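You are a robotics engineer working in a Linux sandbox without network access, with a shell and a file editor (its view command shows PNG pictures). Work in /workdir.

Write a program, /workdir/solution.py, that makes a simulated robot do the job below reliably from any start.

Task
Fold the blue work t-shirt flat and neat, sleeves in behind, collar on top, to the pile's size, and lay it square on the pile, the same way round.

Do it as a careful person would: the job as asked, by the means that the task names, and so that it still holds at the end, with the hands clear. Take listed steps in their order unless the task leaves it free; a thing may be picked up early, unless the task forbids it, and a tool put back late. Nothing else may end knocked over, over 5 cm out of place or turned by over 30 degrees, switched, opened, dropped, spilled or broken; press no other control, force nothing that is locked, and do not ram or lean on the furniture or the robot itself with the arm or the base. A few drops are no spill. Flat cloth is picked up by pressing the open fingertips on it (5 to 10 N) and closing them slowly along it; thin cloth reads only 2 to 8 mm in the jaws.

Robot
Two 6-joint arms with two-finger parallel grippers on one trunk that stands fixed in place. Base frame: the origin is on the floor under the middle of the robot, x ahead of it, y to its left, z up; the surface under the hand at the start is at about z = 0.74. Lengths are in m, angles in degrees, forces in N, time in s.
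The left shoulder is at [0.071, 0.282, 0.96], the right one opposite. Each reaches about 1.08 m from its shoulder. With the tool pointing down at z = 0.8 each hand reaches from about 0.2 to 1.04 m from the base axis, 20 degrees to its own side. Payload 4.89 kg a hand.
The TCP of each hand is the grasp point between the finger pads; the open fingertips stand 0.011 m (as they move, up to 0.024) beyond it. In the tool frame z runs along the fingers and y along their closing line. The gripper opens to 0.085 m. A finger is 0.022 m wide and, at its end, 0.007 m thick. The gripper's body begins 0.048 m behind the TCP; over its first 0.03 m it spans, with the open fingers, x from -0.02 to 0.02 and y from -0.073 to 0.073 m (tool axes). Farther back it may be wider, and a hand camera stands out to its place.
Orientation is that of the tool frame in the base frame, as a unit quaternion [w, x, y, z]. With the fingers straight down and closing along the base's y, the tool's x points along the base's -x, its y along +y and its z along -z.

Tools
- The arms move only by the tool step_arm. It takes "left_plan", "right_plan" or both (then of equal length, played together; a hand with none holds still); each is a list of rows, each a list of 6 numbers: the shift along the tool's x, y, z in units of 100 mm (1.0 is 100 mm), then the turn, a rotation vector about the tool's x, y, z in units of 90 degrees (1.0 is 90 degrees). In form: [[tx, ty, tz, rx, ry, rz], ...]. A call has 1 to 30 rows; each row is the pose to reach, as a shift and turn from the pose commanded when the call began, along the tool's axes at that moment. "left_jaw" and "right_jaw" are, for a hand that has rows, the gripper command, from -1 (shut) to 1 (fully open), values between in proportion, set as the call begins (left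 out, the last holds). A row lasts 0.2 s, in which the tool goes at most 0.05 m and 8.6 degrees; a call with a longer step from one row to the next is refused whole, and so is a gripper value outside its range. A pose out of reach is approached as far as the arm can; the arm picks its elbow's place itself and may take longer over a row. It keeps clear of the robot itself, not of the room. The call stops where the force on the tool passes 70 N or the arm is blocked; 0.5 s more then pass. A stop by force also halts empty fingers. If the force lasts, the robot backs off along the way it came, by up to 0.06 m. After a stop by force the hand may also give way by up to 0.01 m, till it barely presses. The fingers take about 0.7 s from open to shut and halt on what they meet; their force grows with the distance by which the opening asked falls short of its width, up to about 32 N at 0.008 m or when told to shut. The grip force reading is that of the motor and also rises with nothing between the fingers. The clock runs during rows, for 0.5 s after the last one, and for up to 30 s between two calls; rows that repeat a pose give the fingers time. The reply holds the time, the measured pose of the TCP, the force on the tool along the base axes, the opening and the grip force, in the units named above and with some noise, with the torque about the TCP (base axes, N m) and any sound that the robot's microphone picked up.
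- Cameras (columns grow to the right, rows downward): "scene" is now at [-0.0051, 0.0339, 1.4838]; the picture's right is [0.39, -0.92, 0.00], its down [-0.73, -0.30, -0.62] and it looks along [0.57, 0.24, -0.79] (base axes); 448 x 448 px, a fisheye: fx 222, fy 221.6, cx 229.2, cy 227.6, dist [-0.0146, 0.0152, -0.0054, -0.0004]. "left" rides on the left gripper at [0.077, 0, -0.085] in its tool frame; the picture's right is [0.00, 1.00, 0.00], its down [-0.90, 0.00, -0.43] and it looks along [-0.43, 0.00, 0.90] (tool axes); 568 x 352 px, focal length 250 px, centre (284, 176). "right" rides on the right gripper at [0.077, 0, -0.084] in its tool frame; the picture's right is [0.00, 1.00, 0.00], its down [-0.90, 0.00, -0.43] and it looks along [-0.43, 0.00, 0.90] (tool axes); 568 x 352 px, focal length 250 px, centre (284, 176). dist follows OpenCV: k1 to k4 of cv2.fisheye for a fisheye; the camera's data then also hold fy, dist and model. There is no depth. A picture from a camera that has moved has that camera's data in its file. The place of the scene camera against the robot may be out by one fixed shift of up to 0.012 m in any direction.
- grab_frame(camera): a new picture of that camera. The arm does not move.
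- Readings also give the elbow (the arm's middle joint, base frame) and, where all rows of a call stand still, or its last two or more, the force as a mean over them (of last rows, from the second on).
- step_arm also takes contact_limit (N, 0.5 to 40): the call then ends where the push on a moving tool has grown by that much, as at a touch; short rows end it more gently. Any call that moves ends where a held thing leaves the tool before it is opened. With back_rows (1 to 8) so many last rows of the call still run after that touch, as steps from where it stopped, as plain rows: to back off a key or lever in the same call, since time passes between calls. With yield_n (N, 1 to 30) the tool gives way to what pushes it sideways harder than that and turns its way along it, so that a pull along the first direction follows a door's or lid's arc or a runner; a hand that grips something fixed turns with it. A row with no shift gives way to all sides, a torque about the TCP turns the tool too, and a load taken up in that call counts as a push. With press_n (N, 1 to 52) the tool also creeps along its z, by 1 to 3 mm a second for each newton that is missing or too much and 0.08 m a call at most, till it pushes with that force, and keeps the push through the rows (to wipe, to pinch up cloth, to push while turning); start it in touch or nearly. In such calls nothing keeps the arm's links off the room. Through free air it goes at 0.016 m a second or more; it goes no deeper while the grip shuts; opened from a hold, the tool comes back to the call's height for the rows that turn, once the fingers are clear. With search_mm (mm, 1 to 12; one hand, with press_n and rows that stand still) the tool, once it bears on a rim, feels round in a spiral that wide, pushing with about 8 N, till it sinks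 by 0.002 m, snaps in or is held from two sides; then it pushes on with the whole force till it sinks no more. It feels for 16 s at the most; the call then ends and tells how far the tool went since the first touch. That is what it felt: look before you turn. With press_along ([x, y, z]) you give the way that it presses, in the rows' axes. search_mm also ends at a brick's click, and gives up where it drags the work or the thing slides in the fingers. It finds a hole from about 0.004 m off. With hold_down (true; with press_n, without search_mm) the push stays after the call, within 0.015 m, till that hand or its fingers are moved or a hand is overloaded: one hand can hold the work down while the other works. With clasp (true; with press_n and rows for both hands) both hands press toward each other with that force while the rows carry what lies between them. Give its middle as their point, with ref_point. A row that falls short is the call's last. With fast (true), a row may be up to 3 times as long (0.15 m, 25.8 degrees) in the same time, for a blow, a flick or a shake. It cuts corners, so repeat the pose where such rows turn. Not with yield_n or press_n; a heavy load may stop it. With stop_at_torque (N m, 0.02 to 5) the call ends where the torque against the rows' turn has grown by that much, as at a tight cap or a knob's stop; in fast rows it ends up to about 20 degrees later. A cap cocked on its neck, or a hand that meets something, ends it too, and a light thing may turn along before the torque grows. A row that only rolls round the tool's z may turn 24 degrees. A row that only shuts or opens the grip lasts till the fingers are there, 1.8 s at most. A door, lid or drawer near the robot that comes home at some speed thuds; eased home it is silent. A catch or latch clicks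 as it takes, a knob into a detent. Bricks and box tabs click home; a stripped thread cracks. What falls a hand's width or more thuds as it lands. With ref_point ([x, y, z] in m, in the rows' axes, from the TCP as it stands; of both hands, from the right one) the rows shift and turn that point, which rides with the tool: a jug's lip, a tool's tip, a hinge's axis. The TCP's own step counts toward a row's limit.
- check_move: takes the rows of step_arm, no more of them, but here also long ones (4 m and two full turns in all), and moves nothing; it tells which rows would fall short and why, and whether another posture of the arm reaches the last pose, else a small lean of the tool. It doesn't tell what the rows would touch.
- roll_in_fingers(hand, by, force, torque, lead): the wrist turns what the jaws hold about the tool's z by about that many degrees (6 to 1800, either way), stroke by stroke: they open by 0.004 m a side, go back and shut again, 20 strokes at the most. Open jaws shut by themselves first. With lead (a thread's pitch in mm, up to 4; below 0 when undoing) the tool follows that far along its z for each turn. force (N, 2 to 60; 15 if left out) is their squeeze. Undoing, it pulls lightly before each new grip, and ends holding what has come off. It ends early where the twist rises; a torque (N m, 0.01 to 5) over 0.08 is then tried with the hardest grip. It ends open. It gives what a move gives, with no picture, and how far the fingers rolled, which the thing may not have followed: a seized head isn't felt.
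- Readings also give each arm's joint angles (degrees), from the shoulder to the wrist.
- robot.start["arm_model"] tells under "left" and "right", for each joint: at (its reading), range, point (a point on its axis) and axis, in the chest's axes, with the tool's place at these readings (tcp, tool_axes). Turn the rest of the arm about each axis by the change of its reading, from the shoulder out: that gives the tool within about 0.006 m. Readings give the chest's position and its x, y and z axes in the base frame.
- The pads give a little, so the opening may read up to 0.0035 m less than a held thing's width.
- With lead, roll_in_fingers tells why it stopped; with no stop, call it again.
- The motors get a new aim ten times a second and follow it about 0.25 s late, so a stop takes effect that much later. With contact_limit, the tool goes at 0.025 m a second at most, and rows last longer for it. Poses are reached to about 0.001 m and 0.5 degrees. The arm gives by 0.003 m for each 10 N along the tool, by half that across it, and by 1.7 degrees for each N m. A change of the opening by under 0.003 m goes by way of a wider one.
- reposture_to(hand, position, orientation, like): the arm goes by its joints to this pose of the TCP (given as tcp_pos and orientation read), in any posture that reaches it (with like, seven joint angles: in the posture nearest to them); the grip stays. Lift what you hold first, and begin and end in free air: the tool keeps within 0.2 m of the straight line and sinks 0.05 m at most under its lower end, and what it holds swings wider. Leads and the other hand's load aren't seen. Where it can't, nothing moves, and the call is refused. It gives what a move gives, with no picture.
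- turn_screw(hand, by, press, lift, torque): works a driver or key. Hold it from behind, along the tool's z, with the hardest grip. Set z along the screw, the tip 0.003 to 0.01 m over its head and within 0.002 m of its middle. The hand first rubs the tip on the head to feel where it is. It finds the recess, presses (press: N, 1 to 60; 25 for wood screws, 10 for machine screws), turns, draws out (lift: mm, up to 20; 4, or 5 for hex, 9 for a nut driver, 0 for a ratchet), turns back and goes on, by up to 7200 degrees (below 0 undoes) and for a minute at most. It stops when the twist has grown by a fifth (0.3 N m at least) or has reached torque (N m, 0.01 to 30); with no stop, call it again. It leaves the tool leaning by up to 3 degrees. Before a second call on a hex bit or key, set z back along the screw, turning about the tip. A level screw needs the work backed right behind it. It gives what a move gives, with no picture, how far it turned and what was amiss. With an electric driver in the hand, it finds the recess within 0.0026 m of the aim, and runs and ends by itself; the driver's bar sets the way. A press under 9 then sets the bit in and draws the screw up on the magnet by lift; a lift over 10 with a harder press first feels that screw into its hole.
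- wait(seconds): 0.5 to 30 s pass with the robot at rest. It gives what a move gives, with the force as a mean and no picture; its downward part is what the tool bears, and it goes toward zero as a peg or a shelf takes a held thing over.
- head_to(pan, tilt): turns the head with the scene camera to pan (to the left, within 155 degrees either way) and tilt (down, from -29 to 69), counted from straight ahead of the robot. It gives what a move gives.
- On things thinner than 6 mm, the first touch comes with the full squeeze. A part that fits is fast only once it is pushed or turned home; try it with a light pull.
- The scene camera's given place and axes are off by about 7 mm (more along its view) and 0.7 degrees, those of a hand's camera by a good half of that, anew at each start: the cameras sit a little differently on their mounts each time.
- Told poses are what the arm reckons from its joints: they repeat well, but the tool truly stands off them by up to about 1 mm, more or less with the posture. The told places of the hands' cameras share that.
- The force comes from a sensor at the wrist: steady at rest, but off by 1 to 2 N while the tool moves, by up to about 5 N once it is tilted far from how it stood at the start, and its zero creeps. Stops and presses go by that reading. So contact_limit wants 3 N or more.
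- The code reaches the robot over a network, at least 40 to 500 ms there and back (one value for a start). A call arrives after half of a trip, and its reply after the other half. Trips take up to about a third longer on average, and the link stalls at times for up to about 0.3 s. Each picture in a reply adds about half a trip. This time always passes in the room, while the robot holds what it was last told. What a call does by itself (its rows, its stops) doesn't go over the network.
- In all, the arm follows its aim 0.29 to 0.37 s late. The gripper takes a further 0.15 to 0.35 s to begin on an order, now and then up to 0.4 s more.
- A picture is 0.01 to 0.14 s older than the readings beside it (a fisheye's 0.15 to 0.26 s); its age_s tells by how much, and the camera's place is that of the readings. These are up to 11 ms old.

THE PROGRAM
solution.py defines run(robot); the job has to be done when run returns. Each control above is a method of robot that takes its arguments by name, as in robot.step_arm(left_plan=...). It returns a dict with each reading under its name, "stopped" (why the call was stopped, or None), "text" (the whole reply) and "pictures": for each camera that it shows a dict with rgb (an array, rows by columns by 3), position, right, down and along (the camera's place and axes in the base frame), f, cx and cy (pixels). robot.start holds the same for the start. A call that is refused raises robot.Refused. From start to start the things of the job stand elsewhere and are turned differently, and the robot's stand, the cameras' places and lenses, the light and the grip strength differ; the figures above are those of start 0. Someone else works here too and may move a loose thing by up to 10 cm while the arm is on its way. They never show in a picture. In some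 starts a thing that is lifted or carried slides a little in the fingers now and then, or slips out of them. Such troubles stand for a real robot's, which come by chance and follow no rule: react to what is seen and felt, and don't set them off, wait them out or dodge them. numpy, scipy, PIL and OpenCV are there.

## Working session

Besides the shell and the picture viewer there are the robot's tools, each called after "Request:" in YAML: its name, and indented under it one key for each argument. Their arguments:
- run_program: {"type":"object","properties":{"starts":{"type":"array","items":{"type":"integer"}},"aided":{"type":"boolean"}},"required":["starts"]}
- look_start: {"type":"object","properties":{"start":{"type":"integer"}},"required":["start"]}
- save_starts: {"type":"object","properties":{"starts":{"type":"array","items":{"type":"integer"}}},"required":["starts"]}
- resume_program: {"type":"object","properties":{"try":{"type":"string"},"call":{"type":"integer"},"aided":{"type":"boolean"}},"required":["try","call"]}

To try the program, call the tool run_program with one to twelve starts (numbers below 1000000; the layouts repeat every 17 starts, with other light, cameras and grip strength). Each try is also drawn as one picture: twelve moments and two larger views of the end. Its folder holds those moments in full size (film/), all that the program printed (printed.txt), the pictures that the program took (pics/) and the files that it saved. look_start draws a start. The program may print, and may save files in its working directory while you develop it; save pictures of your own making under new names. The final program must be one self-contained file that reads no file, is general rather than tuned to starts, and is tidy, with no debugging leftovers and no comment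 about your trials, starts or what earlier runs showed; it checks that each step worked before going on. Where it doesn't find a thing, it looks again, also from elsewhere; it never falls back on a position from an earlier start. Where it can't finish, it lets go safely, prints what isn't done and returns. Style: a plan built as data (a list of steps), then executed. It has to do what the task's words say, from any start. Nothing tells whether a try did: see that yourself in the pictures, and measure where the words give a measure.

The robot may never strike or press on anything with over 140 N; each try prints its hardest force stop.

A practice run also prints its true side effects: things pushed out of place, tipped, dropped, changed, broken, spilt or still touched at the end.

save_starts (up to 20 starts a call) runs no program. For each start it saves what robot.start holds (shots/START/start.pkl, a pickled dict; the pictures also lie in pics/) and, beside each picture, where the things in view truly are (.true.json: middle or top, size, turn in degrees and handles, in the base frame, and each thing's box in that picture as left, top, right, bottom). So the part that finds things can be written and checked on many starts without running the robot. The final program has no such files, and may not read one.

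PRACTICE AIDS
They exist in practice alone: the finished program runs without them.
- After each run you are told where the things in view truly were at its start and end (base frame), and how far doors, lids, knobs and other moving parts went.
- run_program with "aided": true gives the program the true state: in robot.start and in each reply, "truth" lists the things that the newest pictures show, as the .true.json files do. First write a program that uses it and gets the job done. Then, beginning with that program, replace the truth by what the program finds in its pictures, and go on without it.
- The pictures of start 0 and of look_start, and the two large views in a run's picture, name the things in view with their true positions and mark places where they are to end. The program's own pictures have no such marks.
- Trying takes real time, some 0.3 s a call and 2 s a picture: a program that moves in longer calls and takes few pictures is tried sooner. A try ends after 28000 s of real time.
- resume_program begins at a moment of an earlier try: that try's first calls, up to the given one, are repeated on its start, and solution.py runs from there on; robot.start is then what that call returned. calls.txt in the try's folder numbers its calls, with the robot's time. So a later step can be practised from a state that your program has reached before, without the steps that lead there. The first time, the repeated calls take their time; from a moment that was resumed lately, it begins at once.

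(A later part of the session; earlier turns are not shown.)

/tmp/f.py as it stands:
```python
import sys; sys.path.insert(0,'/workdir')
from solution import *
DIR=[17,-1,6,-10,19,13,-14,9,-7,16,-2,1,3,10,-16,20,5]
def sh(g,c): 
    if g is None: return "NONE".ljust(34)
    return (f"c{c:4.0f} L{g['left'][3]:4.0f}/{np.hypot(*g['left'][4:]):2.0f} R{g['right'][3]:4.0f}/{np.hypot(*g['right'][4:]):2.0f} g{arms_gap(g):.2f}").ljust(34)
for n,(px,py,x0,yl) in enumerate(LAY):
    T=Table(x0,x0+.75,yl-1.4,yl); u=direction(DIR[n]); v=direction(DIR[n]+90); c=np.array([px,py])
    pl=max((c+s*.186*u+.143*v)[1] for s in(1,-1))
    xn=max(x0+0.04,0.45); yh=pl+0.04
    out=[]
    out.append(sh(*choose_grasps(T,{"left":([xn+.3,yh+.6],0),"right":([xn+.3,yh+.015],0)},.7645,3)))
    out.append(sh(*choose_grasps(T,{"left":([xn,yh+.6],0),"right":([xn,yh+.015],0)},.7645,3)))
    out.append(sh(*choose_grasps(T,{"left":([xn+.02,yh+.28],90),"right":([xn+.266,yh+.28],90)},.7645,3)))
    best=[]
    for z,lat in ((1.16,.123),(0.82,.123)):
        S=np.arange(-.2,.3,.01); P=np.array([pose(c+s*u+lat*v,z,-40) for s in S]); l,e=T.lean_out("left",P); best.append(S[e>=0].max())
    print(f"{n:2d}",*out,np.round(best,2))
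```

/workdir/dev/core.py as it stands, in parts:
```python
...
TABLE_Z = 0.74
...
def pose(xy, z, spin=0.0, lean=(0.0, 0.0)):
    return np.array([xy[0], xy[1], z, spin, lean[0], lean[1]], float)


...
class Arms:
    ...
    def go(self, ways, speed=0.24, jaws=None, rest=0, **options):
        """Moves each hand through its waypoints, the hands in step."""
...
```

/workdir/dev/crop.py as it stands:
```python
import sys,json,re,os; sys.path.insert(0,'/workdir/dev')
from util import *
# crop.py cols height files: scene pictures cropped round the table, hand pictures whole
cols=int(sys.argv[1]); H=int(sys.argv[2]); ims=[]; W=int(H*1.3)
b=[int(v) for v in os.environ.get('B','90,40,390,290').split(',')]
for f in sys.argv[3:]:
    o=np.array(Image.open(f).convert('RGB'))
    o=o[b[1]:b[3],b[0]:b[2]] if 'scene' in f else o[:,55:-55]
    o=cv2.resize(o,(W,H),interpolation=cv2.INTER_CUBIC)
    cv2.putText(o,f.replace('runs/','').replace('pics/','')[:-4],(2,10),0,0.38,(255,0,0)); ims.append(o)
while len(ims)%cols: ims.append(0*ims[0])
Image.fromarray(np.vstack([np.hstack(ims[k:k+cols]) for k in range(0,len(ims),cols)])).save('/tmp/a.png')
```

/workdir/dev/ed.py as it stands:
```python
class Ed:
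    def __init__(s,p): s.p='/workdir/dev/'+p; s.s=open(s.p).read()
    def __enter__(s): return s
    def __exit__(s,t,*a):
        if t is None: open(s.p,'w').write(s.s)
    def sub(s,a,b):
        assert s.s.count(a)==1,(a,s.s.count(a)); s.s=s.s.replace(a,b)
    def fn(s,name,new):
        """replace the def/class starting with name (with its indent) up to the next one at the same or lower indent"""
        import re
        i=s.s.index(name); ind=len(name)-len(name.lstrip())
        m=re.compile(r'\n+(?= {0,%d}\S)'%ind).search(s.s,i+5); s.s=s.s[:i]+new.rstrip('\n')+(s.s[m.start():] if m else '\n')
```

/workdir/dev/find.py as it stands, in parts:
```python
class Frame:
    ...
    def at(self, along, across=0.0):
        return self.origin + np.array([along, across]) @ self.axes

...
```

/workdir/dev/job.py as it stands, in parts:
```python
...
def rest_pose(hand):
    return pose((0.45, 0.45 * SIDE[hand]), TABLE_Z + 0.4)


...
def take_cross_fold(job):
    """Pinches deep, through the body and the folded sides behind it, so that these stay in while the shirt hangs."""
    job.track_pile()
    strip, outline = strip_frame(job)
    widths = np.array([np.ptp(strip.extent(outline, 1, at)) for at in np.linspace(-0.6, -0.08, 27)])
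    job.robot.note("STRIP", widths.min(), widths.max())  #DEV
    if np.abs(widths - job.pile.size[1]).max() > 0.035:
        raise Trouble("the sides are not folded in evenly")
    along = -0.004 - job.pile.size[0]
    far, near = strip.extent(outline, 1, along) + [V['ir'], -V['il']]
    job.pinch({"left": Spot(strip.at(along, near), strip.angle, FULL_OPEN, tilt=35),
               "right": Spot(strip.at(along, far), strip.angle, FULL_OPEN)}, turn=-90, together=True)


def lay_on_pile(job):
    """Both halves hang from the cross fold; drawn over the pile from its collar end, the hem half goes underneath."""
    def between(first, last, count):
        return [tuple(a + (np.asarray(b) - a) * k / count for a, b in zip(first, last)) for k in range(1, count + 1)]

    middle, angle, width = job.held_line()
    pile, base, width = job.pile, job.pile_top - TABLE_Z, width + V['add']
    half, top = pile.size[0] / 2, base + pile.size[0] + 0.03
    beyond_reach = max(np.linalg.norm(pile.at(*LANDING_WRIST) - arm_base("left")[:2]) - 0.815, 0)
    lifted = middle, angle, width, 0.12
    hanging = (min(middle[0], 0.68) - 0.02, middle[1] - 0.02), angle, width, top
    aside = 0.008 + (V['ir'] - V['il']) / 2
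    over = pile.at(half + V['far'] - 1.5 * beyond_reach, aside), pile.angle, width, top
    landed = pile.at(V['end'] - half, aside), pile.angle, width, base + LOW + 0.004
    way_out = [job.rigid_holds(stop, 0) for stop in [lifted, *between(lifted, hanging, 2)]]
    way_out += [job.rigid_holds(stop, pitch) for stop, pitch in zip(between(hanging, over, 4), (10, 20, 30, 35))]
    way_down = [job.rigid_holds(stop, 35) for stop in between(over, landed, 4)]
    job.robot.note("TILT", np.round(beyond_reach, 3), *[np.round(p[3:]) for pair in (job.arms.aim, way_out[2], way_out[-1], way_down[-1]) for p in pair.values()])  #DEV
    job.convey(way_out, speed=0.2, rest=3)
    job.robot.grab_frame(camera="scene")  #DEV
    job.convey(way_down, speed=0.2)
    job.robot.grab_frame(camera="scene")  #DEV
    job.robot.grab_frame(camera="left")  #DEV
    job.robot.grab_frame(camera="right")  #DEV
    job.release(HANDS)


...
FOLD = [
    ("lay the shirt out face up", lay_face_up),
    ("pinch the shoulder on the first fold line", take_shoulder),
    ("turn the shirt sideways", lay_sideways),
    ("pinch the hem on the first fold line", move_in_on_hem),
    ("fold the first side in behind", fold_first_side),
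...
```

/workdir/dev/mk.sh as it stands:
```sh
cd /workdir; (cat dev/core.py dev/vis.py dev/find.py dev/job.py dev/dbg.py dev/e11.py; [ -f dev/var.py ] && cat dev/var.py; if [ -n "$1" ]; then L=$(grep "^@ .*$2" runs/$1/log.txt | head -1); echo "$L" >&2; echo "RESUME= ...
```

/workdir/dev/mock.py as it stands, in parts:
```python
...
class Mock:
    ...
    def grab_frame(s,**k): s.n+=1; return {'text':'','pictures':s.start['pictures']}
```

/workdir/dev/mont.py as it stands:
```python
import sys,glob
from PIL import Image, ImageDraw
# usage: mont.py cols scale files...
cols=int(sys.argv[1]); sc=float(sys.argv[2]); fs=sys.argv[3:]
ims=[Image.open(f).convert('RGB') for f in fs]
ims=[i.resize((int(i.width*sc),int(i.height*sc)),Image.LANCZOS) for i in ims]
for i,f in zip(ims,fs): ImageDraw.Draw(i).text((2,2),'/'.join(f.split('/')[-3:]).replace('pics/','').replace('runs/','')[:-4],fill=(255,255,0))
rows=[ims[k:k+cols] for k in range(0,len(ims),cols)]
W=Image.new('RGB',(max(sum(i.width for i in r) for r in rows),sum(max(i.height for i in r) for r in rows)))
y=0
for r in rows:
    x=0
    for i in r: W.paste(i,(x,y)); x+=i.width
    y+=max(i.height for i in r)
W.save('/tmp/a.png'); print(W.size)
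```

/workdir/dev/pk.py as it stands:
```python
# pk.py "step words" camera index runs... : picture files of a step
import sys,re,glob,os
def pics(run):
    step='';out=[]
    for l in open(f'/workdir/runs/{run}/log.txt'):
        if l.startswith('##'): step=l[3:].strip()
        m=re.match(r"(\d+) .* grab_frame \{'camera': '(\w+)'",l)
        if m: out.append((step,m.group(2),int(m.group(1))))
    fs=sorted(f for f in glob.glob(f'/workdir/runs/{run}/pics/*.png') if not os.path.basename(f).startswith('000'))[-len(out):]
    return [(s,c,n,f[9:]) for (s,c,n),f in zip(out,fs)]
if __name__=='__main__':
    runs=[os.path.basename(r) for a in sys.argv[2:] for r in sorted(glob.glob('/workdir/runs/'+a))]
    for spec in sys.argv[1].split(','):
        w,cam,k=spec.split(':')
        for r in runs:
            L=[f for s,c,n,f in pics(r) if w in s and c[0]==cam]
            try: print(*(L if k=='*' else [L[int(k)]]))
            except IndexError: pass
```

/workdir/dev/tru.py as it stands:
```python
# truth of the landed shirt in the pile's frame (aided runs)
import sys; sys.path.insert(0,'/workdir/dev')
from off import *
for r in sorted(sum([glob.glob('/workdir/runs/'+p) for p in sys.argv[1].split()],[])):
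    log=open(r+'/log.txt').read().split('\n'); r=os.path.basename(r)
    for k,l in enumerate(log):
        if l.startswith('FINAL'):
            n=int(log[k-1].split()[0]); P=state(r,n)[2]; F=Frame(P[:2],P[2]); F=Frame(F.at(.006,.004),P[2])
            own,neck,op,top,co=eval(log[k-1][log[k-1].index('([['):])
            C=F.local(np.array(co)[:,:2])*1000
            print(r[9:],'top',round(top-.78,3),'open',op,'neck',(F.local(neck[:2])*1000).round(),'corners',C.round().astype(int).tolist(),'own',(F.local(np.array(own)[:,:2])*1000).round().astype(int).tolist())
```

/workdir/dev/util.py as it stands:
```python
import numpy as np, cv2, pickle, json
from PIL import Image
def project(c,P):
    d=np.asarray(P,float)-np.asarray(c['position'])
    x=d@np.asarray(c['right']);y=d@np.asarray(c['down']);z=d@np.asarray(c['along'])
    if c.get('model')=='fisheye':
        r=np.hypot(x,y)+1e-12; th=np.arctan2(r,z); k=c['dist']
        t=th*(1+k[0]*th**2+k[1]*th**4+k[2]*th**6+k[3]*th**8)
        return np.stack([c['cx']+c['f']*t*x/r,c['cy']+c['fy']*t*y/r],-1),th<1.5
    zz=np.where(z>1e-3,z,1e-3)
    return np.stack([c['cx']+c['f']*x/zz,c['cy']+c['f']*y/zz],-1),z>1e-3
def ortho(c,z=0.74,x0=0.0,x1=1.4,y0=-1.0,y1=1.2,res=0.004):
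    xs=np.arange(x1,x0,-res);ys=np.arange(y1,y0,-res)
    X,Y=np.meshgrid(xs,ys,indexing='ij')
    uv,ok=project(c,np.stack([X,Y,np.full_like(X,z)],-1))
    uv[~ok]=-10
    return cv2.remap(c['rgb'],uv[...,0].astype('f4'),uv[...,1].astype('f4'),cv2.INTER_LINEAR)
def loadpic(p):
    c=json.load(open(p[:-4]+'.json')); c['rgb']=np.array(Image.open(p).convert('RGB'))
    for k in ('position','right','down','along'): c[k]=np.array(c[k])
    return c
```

View /tmp/a.png

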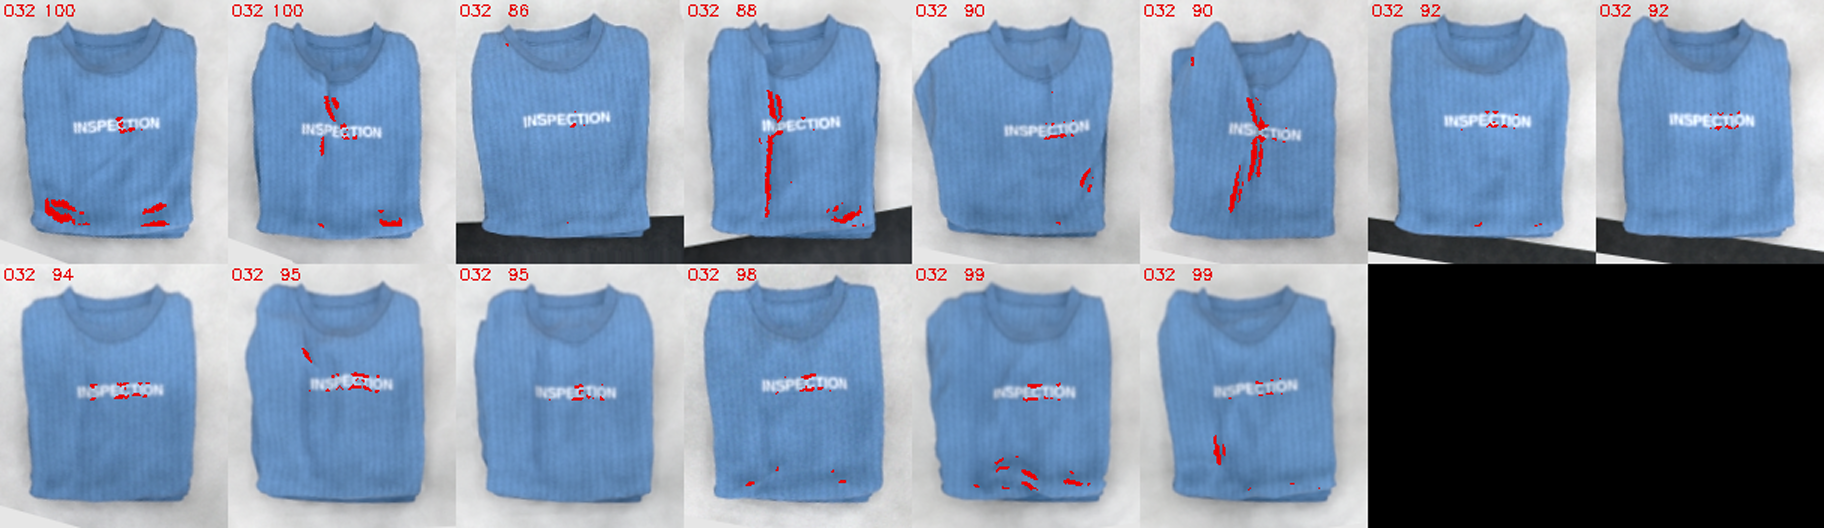

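```bash
cd /workdir; ls runs/032_start92 | head; python3 -c "
import json,glob
for f in sorted(glob.glob('shots/3/pics/*scene*.true.json')): print(open(f).read()[:2500])
"; rm -f /tmp/a.png; python3 dev/hangv.py "032_*"
```

```text
calls.txt
film
film.png
log.txt
pics
printed.txt
solution.py
{"time_s": 0.0, "things": [{"name": "blue work t-shirt", "centre": [0.706, -0.01, 0.781], "corners": [[0.845, 0.008, 0.742], [0.708, 0.11, 0.751], [0.562, 0.012, 0.752], [0.708, -0.124, 0.769]], "top_z": 0.881, "own_corners": [[0.566, 0.014, 0.742], [0.704, 0.008, 0.741], [0.632, -0.098, 0.743], [0.627, 0.059, 0.741]], "lies_open": 0.13, "neck": [0.846, 0.001, 0.749], "box": [233, 199, 285, 248]}, {"name": "folded work t-shirt", "centre": [0.745, -0.392, 0.769], "size": [0.286, 0.372, 0.02], "yaw": -100.0, "tilt": 0, "foot_top_z": [0.76, 0.779], "box": [309, 199, 365, 261]}, {"name": "folded work t-shirt", "centre": [0.748, -0.4, 0.749], "size": [0.286, 0.372, 0.02], "yaw": -103.0, "tilt": 0, "foot_top_z": [0.736, 0.762], "box": [306, 236, 364, 266]}]}
100 0 [-1. 35. -0.] [179.  -0.   0.] [-1. 46. -0.] [177.  -6.  30.] [-79.  45. -34.] [107.  31.  18.] [-76.  24. -29.] [109.  19.   7.] [-0.051  0.142 -0.001] [0.4, -0.6, 1.9] [-1.2, -0.6, -0.8]
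100 0 [-1. 35. -1.] [179.  -0.   0.] [-1. 46. -1.] [177.  -6.  30.] [-79.  45. -33.] [107.  31.  18.] [-76.  24. -29.] [109.  19.   7.] [-0.05   0.142 -0.001] [1.6, -0.6, 1.2] [-0.9, 0.0, -1.2]
86 0 [ 0. 35.  0.] [180.  -0.  -0.] [ 0. 46.  0.] [179.  -7.  15.] [-101.   35.  -48.] [86. 35.  5.] [-103.   29.  -38.] [88. 20. -1.] [ 0.004  0.154 -0.003] [-2.2, -1.4, 0.8] [-1.5, 0.2, -2.0]
88 0 [-1. 35. -0.] [179.  -0.   0.] [-1. 46. -0.] [178.  -7.  20.] [-112.   36.  -55.] [77. 36. -0.] [-112.   23.  -42.] [80. 20. -4.] [ 0.022  0.145 -0.008] [-1.5, 4.2, 1.9] [-2.1, -0.1, -0.3]
90 0 [-0. 35. -0.] [180.  -0.   0.] [-0. 46. -0.] [178.  -7.  30.] [-87.  40. -39.] [99. 33. 13.] [-89.  33. -30.] [101.  10.   2.] [-0.032  0.151  0.001] [0.2, -0.7, -3.0] [0.9, 1.6, -1.2]
90 0 [-0. 35. -0.] [180.  -0.   0.] [-0. 46. -0.] [178.  -6.  30.] [-87.  41. -39.] [99. 33. 13.] [-90.  37. -30.] [102.  15.   3.] [-0.032  0.145 -0.002] [0.2, -0.6, -3.0] [1.1, 1.4, -0.3]
92 0 [ 0. 35.  0.] [180.   8.   7.] [ 0. 46.  0.] [177.   1.  31.] [-92.  43. -41.] [93. 41.  4.] [-93.  35. -32.] [95. 42. -2.] [-0.028  0.148 -0.007] [-0.7, 2.3, -1.4] [0.1, -0.9, 0.2]
92 0 [ 0. 35.  0.] [180.  10.   0.] [ 0. 46.  0.] [175.   4.  34.] [-91.  43. -41.] [93. 35.  1.] [-93.  35. -32.] [95. 36. -5.] [-0.026  0.146 -0.007] [0.0, 1.5, -1.8] [-0.6, -0.9, 0.0]
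94 0.001 [-1. 35. -1.] [179.  10.  -0.] [-1. 46. -1.] [174.   5.  29.] [-85.  52. -35.] [101.  34.   5.] [-85.  39. -28.] [103.  36.  -1.] [-0.043  0.142 -0.002] [1.5, -3.4, -1.9] [0.4, 3.1, 2.4]
95 0 [-0. 35. -0.] [180.  -0.   0.] [-0. 46. -0.] [178.  -6.  30.] [-102.   29.  -49.] [84. 35.  4.] [-105.   28.  -39.] [86. 10. -1.] [ 0.008  0.149 -0.003] [-1.3, -0.4, -3.0] [-1.4, -1.8, -0.8]
95 0 [-1. 35. -1.] [179.  -0.   0.] [-1. 46. -1.] [177.  -5.  35.] [-101.   30.  -48.] [85. 35.  4.] [-104.   29.  -38.] [87. 10. -0.] [ 0.008  0.145 -0.003] [-1.6, -1.1, -2.5] [-1.0, -0.9, 0.0]
98 0.002 [-1. 35. -1.] [179.  -0.   0.] [-1. 46. -1.] [177.  -6.  35.] [-92.  53. -39.] [98. 33. 12.] [-91.  36. -31.] [100.  34.   6.] [-0.033  0.153 -0.004] [-0.2, 0.8, 2.0] [-0.3, 0.8, -1.7]
99 0 [-1. 35. -1.] [179.  -0.   0.] [-1. 46. -1.] [178.  -7.  15.] [-110.   38.  -53.] [79. 36.  1.] [-110.   25.  -41.] [82. 15. -2.] [ 0.016  0.152 -0.002] [-1.3, -1.3, -0.8] [-2.2, 1.7, -2.2]
99 0 [-1. 35. -0.] [179.  -0.   0.] [-1. 46. -0.] [179.  -7.  10.] [-111.   38.  -53.] [79. 36.  1.] [-110.   25.  -41.] [82. 15. -2.] [ 0.016  0.152 -0.003] [-0.7, 0.2, -1.4] [-2.4, 0.3, -2.7]
```

View /tmp/a.png

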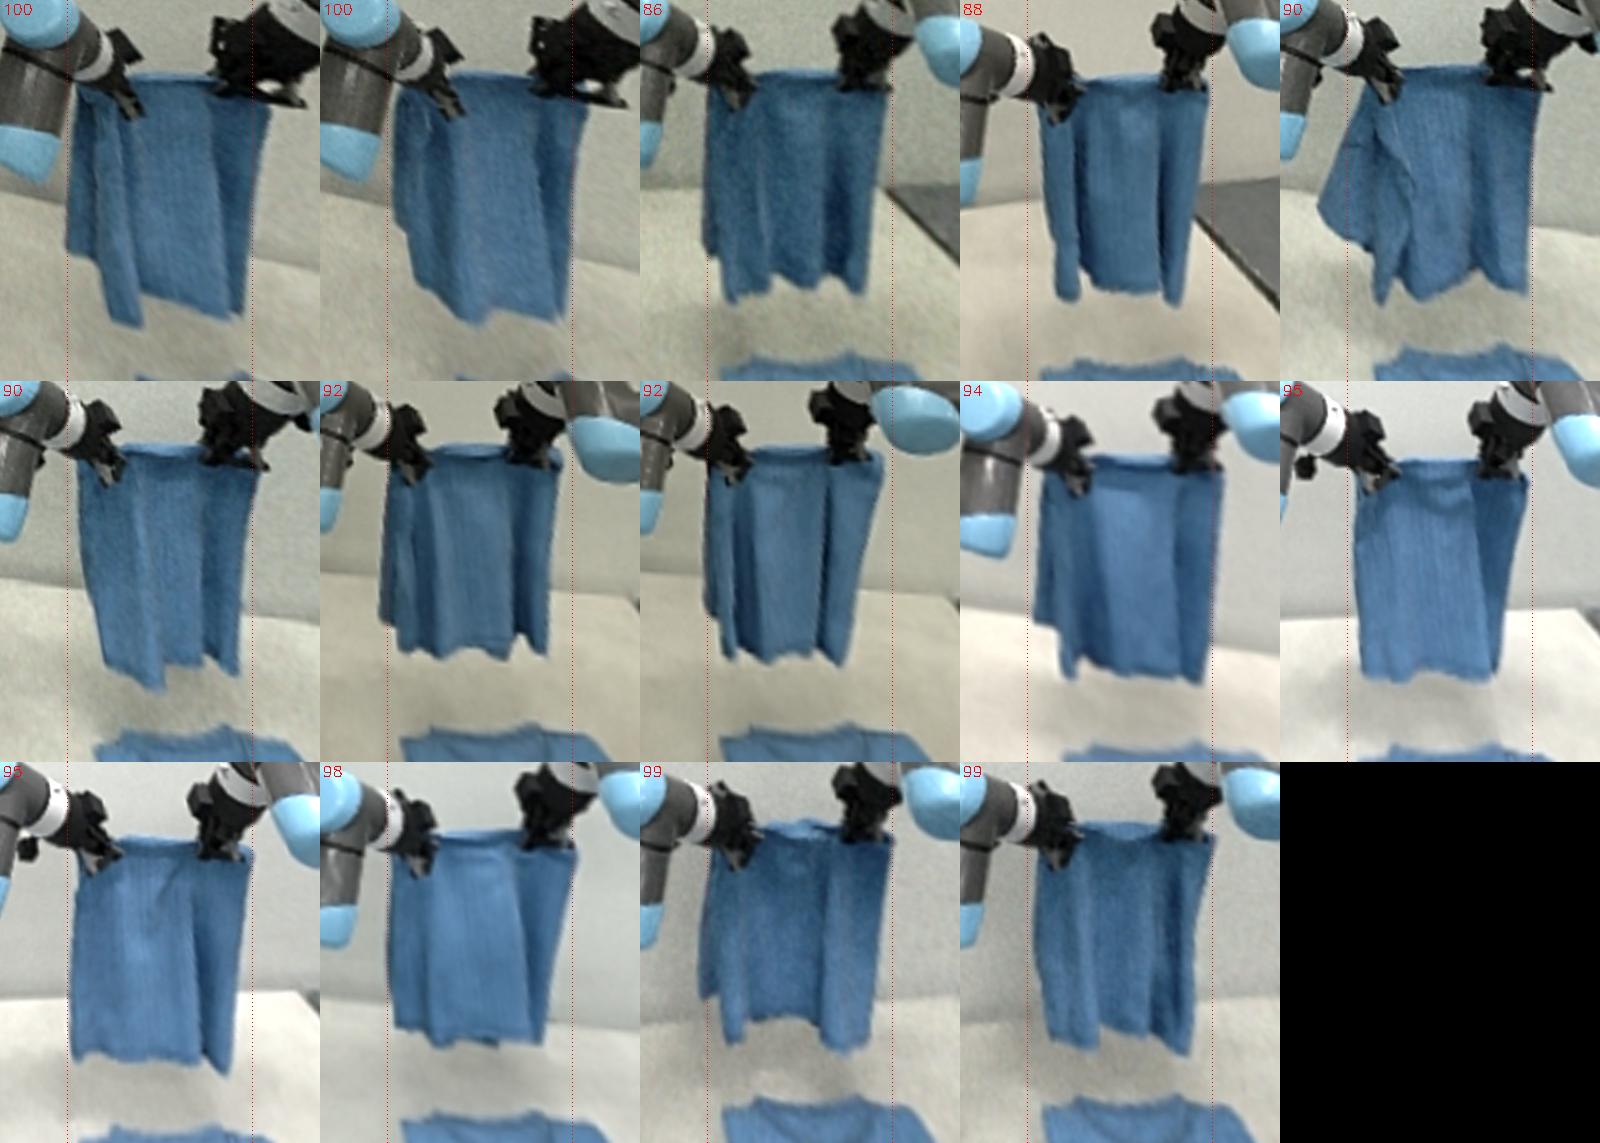

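```bash
cd /workdir; cat > dev/var.py <<'E'
V=dict(pull=1.5,il=0.063,ir=0.07,add=0.005,end=0.038,taper=[.005,-.011],lean1=30,off=.5,far=.04,over=.225,mid=(.17,.12),roll=(0,0))
VARS={}
ROUNDS=3
E
sh dev/mk.sh 032_start88 "pinch the cross"; ls runs/032_start92/film; python3 -c "
from PIL import Image
import glob
for f in sorted(glob.glob('/workdir/runs/032_start92/film/*'))[-3:]: print(f,Image.open(f).size)"
```

```text
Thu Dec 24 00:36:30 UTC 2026
00_0s.png
01_32s.png
02_85s.png
03_116s.png
04_187s.png
05_259s.png
06_334s.png
07_400s.png
08_460s.png
09_522s.png
10_561s.png
11_616s.png
/workdir/runs/032_start92/film/09_522s.png (640, 400)
/workdir/runs/032_start92/film/10_561s.png (640, 400)
/workdir/runs/032_start92/film/11_616s.png (640, 400)@ 143 ('pinch the cross fold', [0.425, 1.175, -0.6852, 0.7073], [0.5863, -0.3614, -10.0796, 0.3577, 0.2752], [], {'left': [0.0036, 0.0053, -0.0024], 'right': [-0.0033, 0.0029, 0.0009]})
```

View /workdir/runs/032_start92/film.png

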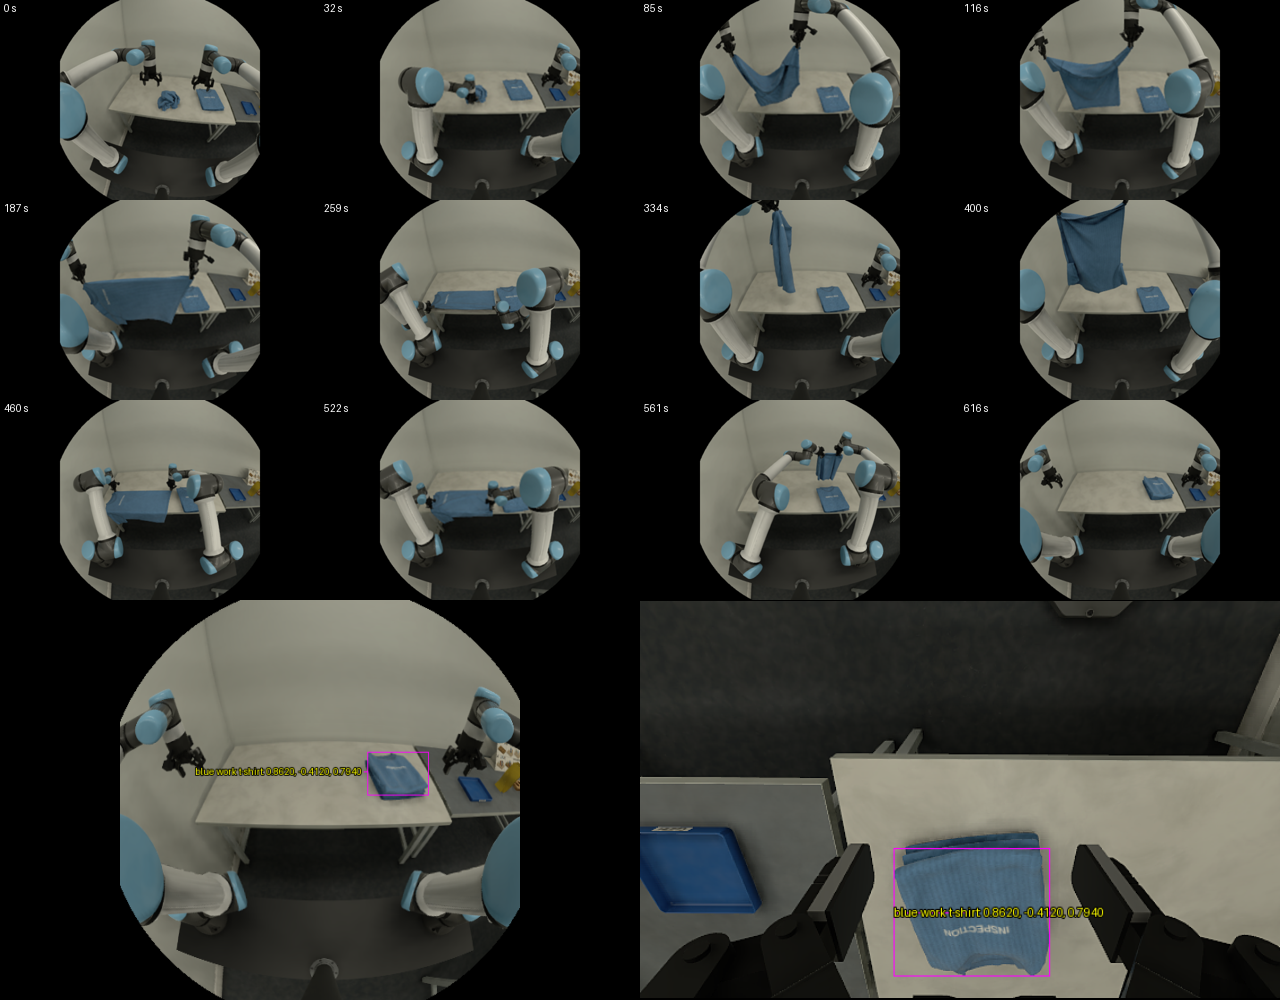

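Request:
resume_program:
  try: "032_start88"
  call: 143
  aided: true

```text
start 88: the program ran to its end; ended at 285 s after 25 calls; force stops 0; side effects: tee pile was pushed out of place; picture: runs/033_start88/film.png
truly, at the start (base frame, m): blue work t-shirt middle [0.706, -0.01, 0.781], its own corners (two of the hem, then the upper outer ends) [[0.566, 0.014, 0.742], [0.704, 0.008, 0.741], [0.632, -0.098, 0.743], [0.627, 0.059, 0.741]], the middle of its top edge [0.846, 0.001, 0.749], 13% lying open; folded work t-shirt middle [0.745, -0.392, 0.769], turned -100.0 degrees; folded work t-shirt middle [0.748, -0.4, 0.749], turned -103.0 degrees
truly, at the end (base frame, m): blue work t-shirt middle [0.579, -0.352, 0.792], its own corners (two of the hem, then the upper outer ends) [[0.747, -0.256, 0.792], [0.729, -0.434, 0.781], [0.666, -0.362, 0.784], [0.653, -0.366, 0.799]], the middle of its top edge [0.763, -0.378, 0.781], 29% lying open; folded work t-shirt middle [0.594, -0.363, 0.769], turned -100.0 degrees; folded work t-shirt middle [0.597, -0.371, 0.749], turned -103.0 degrees
Could not check the folded shirt: it overhangs
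['check the folded shirt']
```

```bash
cd /workdir; cat > dev/r.sh <<'E'
# r.sh "globs": hanging + landed views and numbers
cd /workdir; rm -f /tmp/a.png; python3 dev/hangv.py "$1" >/dev/null; cp /tmp/a.png /tmp/h.png; python3 dev/insp.py "$1"; python3 dev/tru.py "$1"
for p in $1; do for r in runs/$p; do echo $r $(grep -A8 "pinch the cross" $r/log.txt >/dev/null; grep -B3 "^## fold the shirt onto" $r/log.txt | grep -o " w[0-9.]*" | tail -2) $(grep -h -E "^(FINAL|STRIP)" $r/log.txt | cut -c1-40); done; done
python3 -c "
from PIL import Image
a,b=Image.open('/tmp/h.png'),Image.open('/tmp/a.png'); a=a.resize((a.width*228//320,a.height*228//320))
c=Image.new('RGB',(max(a.width,b.width),a.height+b.height)); c.paste(a,(0,0)); c.paste(b,(0,a.height)); c.crop(c.getbbox()).save('/tmp/a.png')"
E
sh dev/r.sh "032_start88 033_*"
```

```text
032_start88/ [-0.181 -0.137] [0.19  0.147] [0.371 0.284] print [ 0.012 -0.007] [0.017 0.124] -3 crease 400 10.4
033_start88/ [-0.176 -0.138] [0.191 0.163] [0.367 0.301] print [ 0.009 -0.003] [0.016 0.136] -3 crease 156 8.7
88 top 0.041 open 0.28 neck [174.  11.] corners [[144, 136], [-167, 125], [-160, -129], [163, -130]] own [[144, 136], [141, -32], [68, 5], [38, -41]]
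88 top 0.049 open 0.29 neck [175.  10.] corners [[143, 145], [-170, 121], [-158, -130], [165, -137]] own [[138, 128], [151, -51], [77, 9], [65, 3]]
runs/032_start88 w0.0068 w0.0061 STRIP 0.2624771515914141 0.2893811174229 FINAL 0.44 0.5 0.39 1.67
runs/033_start88 w0.0068 w0.0068 STRIP 0.2625664185891605 0.2888564577121 FINAL 0.85 1.1 0.25 0.66
```

View /tmp/a.png

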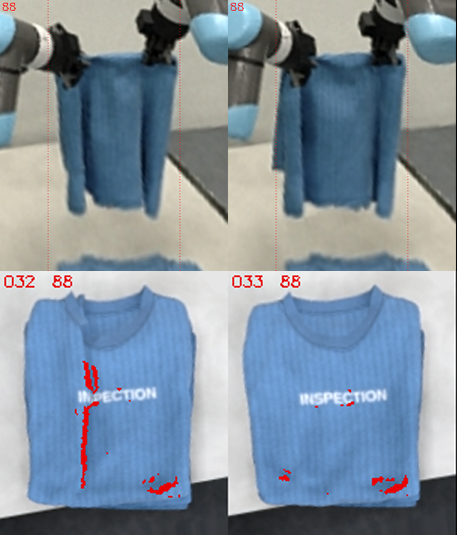

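```bash
cd /workdir; cd dev; python3 - <<'E'
from ed import Ed
with Ed('job.py') as e:
    e.sub("aside = 0.008 + (V['ir'] - V['il']) / 2","aside = V['aside'] + (V['ir'] - V['il']) / 2")
    e.sub("along = -0.004 - job.pile.size[0]","along = -V['long'] - job.pile.size[0]")
E
cd ..; cat > dev/var.py <<'E'
V=dict(pull=1.5,il=0.063,ir=0.07,add=0.005,end=0.03,taper=[.005,-.011],lean1=30,off=.5,far=.04,over=.225,mid=(.17,.12),roll=(-4,-2),aside=.001,long=.009)
VARS={}
ROUNDS=3
def side(job):
    p=job.pile
    job.arms.go({"left":[pose(p.at(0,.42),TABLE_Z+.13,p.angle+90,-55*p.axes[1])],"right":[rest_pose("right")]},.5,fast=True,rest=2); job.robot.grab_frame(camera="left")
XP=FOLD[-3:]
_i=inspect
def inspect2(job):
    job.tolerance=9; _i(job); side(job)
XP[-1]=(XP[-1][0],inspect2)
E
sh dev/mk.sh 032_start88 "pinch the cross" 2>/dev/null
```

```text
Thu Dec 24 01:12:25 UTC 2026
```

Request:
resume_program:
  try: "032_start88"
  call: 143
  aided: true

```text
start 88: the program ran to its end; ended at 283 s after 26 calls; force stops 0; side effects: tee pile was pushed out of place; picture: runs/034_start88/film.png
truly, at the start (base frame, m): blue work t-shirt middle [0.706, -0.01, 0.781], its own corners (two of the hem, then the upper outer ends) [[0.566, 0.014, 0.742], [0.704, 0.008, 0.741], [0.632, -0.098, 0.743], [0.627, 0.059, 0.741]], the middle of its top edge [0.846, 0.001, 0.749], 13% lying open; folded work t-shirt middle [0.745, -0.392, 0.769], turned -100.0 degrees; folded work t-shirt middle [0.748, -0.4, 0.749], turned -103.0 degrees
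truly, at the end (base frame, m): blue work t-shirt middle [0.569, -0.363, 0.793], its own corners (two of the hem, then the upper outer ends) [[0.744, -0.269, 0.781], [0.698, -0.435, 0.781], [0.656, -0.371, 0.784], [0.647, -0.392, 0.802]], the middle of its top edge [0.757, -0.399, 0.781], 29% lying open; folded work t-shirt middle [0.594, -0.363, 0.769], turned -100.0 degrees; folded work t-shirt middle [0.597, -0.371, 0.749], turned -103.0 degrees
[]
```

```bash
cd /workdir; sh dev/r.sh "033_* 034_*"; cp /tmp/a.png /tmp/b.png; ls runs/034_start88/pics/*.png | tail -8; python3 dev/mont.py 3 1 $(ls runs/034_start88/pics/*.png | grep -v scene| tail -4)
```

```text
033_start88/ [-0.176 -0.138] [0.191 0.163] [0.367 0.301] print [ 0.009 -0.003] [0.016 0.136] -3 crease 156 8.7
034_start88/ [-0.186 -0.149] [0.185 0.146] [0.371 0.294] print [ 0.003 -0.026] [0.015 0.11 ] -3 crease 315 9.5
88 top 0.049 open 0.29 neck [175.  10.] corners [[143, 145], [-170, 121], [-158, -130], [165, -137]] own [[138, 128], [151, -51], [77, 9], [65, 3]]
88 top 0.04 open 0.29 neck [172. -12.] corners [[137, 120], [-166, 129], [-181, -140], [155, -153]] own [[136, 114], [120, -57], [67, -2], [62, -24]]
runs/033_start88 w0.0068 w0.0068 STRIP 0.2625664185891605 0.2888564577121 FINAL 0.85 1.1 0.25 0.66
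runs/034_start88 w0.0061 w0.0088 STRIP 0.2625542836781728 0.2889991531216 FINAL 0.64 0.48 0.93 1.07
runs/034_start88/pics/181_left.png
runs/034_start88/pics/192_scene.png
runs/034_start88/pics/194_scene.png
runs/034_start88/pics/195_left.png
runs/034_start88/pics/196_right.png
runs/034_start88/pics/200_right.png
runs/034_start88/pics/201_scene.png
runs/034_start88/pics/203_left.png
(1704, 704)
```

View /tmp/b.png

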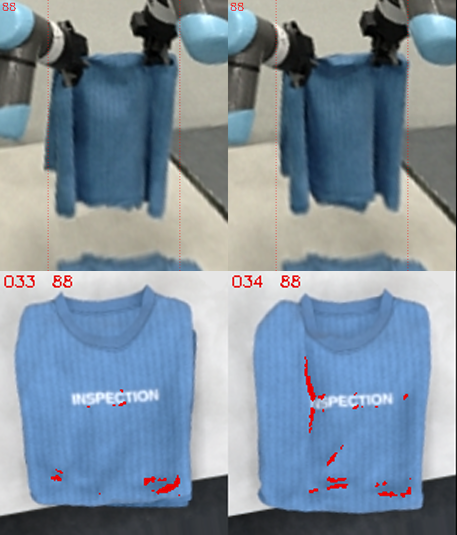

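View /tmp/a.png

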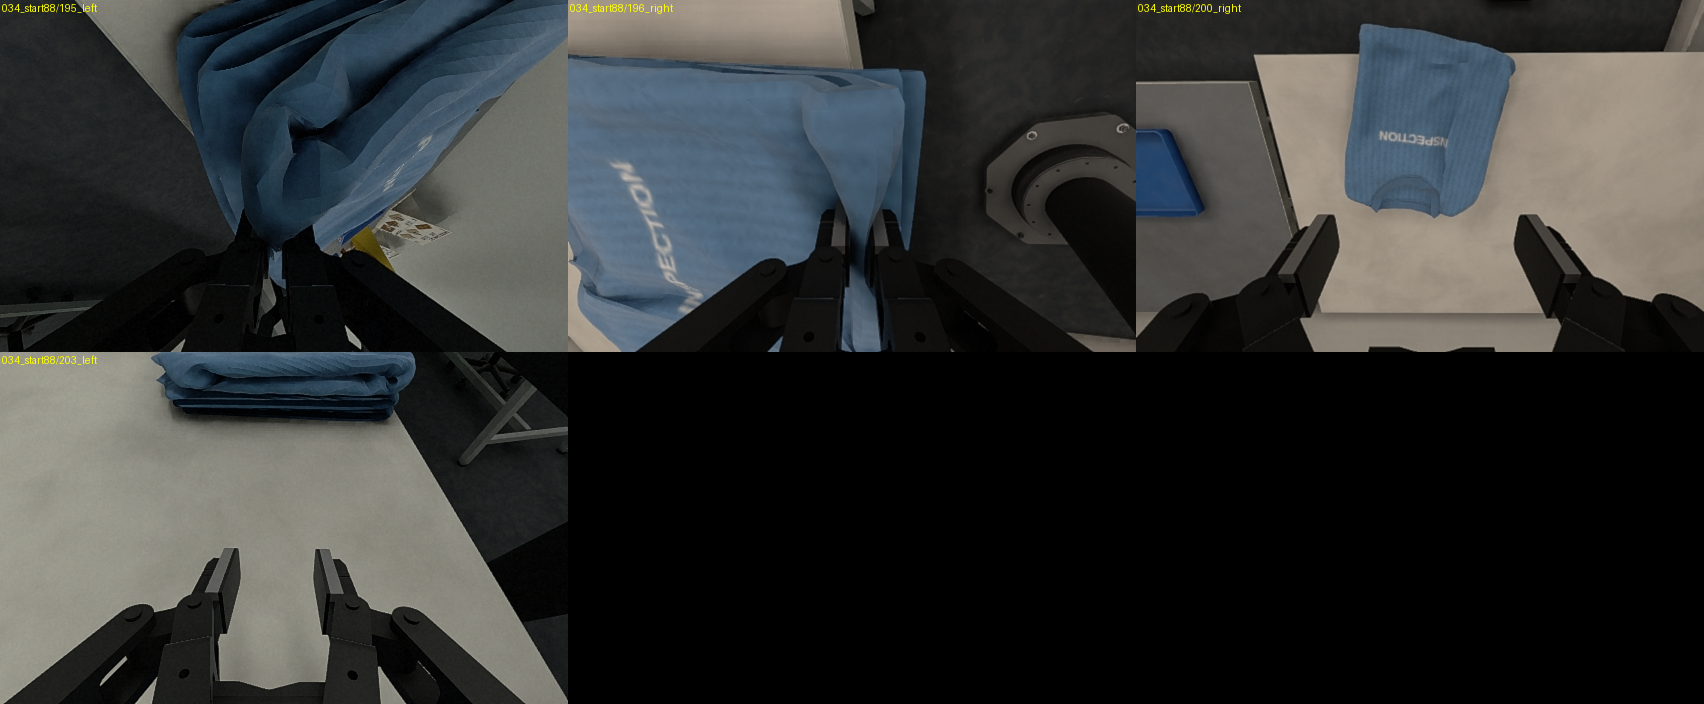

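```bash
cd /workdir; for f in job_old job_023 job_026 job_029; do echo "== $f"; grep -A14 "^def fold_second_side\|^def fold_near" dev/$f.py | grep -E "carry|lean|for |\(0\." ; done; grep -h -o "over=[0-9.]*,mid=([0-9.,]*)" runs/02*/solution.py | sort | uniq -c; pk(){ python3 dev/pk.py "$@"; }; rm -f /tmp/a.png; B=100,110,340,290 python3 dev/crop.py 4 330 $(pk "fold the second:s:0,fold the second:s:1" 032_start88 032_start92 032_start95 032_start98)
```

```text
== job_old
    job.carry([(line.at(0.01), angle, span, 0.06)], rest=3)
    for stops, rest in (((0.09, 0.2), (0.17, 0.235)), 2), (((0.025, 0.055), (-0.005, LOW)), 0):
        job.carry([(line.at(shift), angle, width, height) for shift, height in stops], speed=0.2, rest=rest)
    job.carry([(line.at(-0.005), angle, span + 0.005, LOW)])
== job_023
    job.carry([(line.at(0.015), angle, span, 0.06)], rest=2)
    for stops, rest in (((0.095, 0.19), (0.18, 0.235)), 2), (((0.03, 0.055), (0.003, LOW)), 0):
        job.carry([(line.at(shift), angle, width, height) for shift, height in stops], speed=0.2, rest=rest)
    job.carry([(line.at(0.003), angle, span + 0.01, LOW)])
== job_026
    lean, end = V['lean2'] * line.axes[0], 0.005 - 0.0004 * V['lean2']
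    job.carry([(line.at(0.02), angle, span, 0.06)], rest=2)
    job.carry([(line.at(0.095), angle, width, 0.19), (line.at(0.18), angle, width, 0.235)], speed=0.2, rest=2)
    job.carry([(line.at(0.03), angle, width, 0.06), (line.at(end), angle, width, LOW)], lean, speed=0.2)
    job.carry([(line.at(end), angle, span + 0.01, LOW)], lean)
== job_029
    lean, end = V['lean2'] * line.axes[0], 0.005 - 0.0004 * V['lean2']
    job.carry([(line.at(0.02), angle, span, 0.06)], rest=2)
    job.carry([(line.at(0.095), angle, width, 0.19), (line.at(V['over']), angle, width, 0.23)], speed=0.2, rest=2)
    job.carry([(line.at(V['lead']), angle, width, 0.06), (line.at(end), angle, width, LOW)], lean, speed=0.2)
    job.carry([(line.at(end), angle, span + 0.01, LOW)], lean)
```

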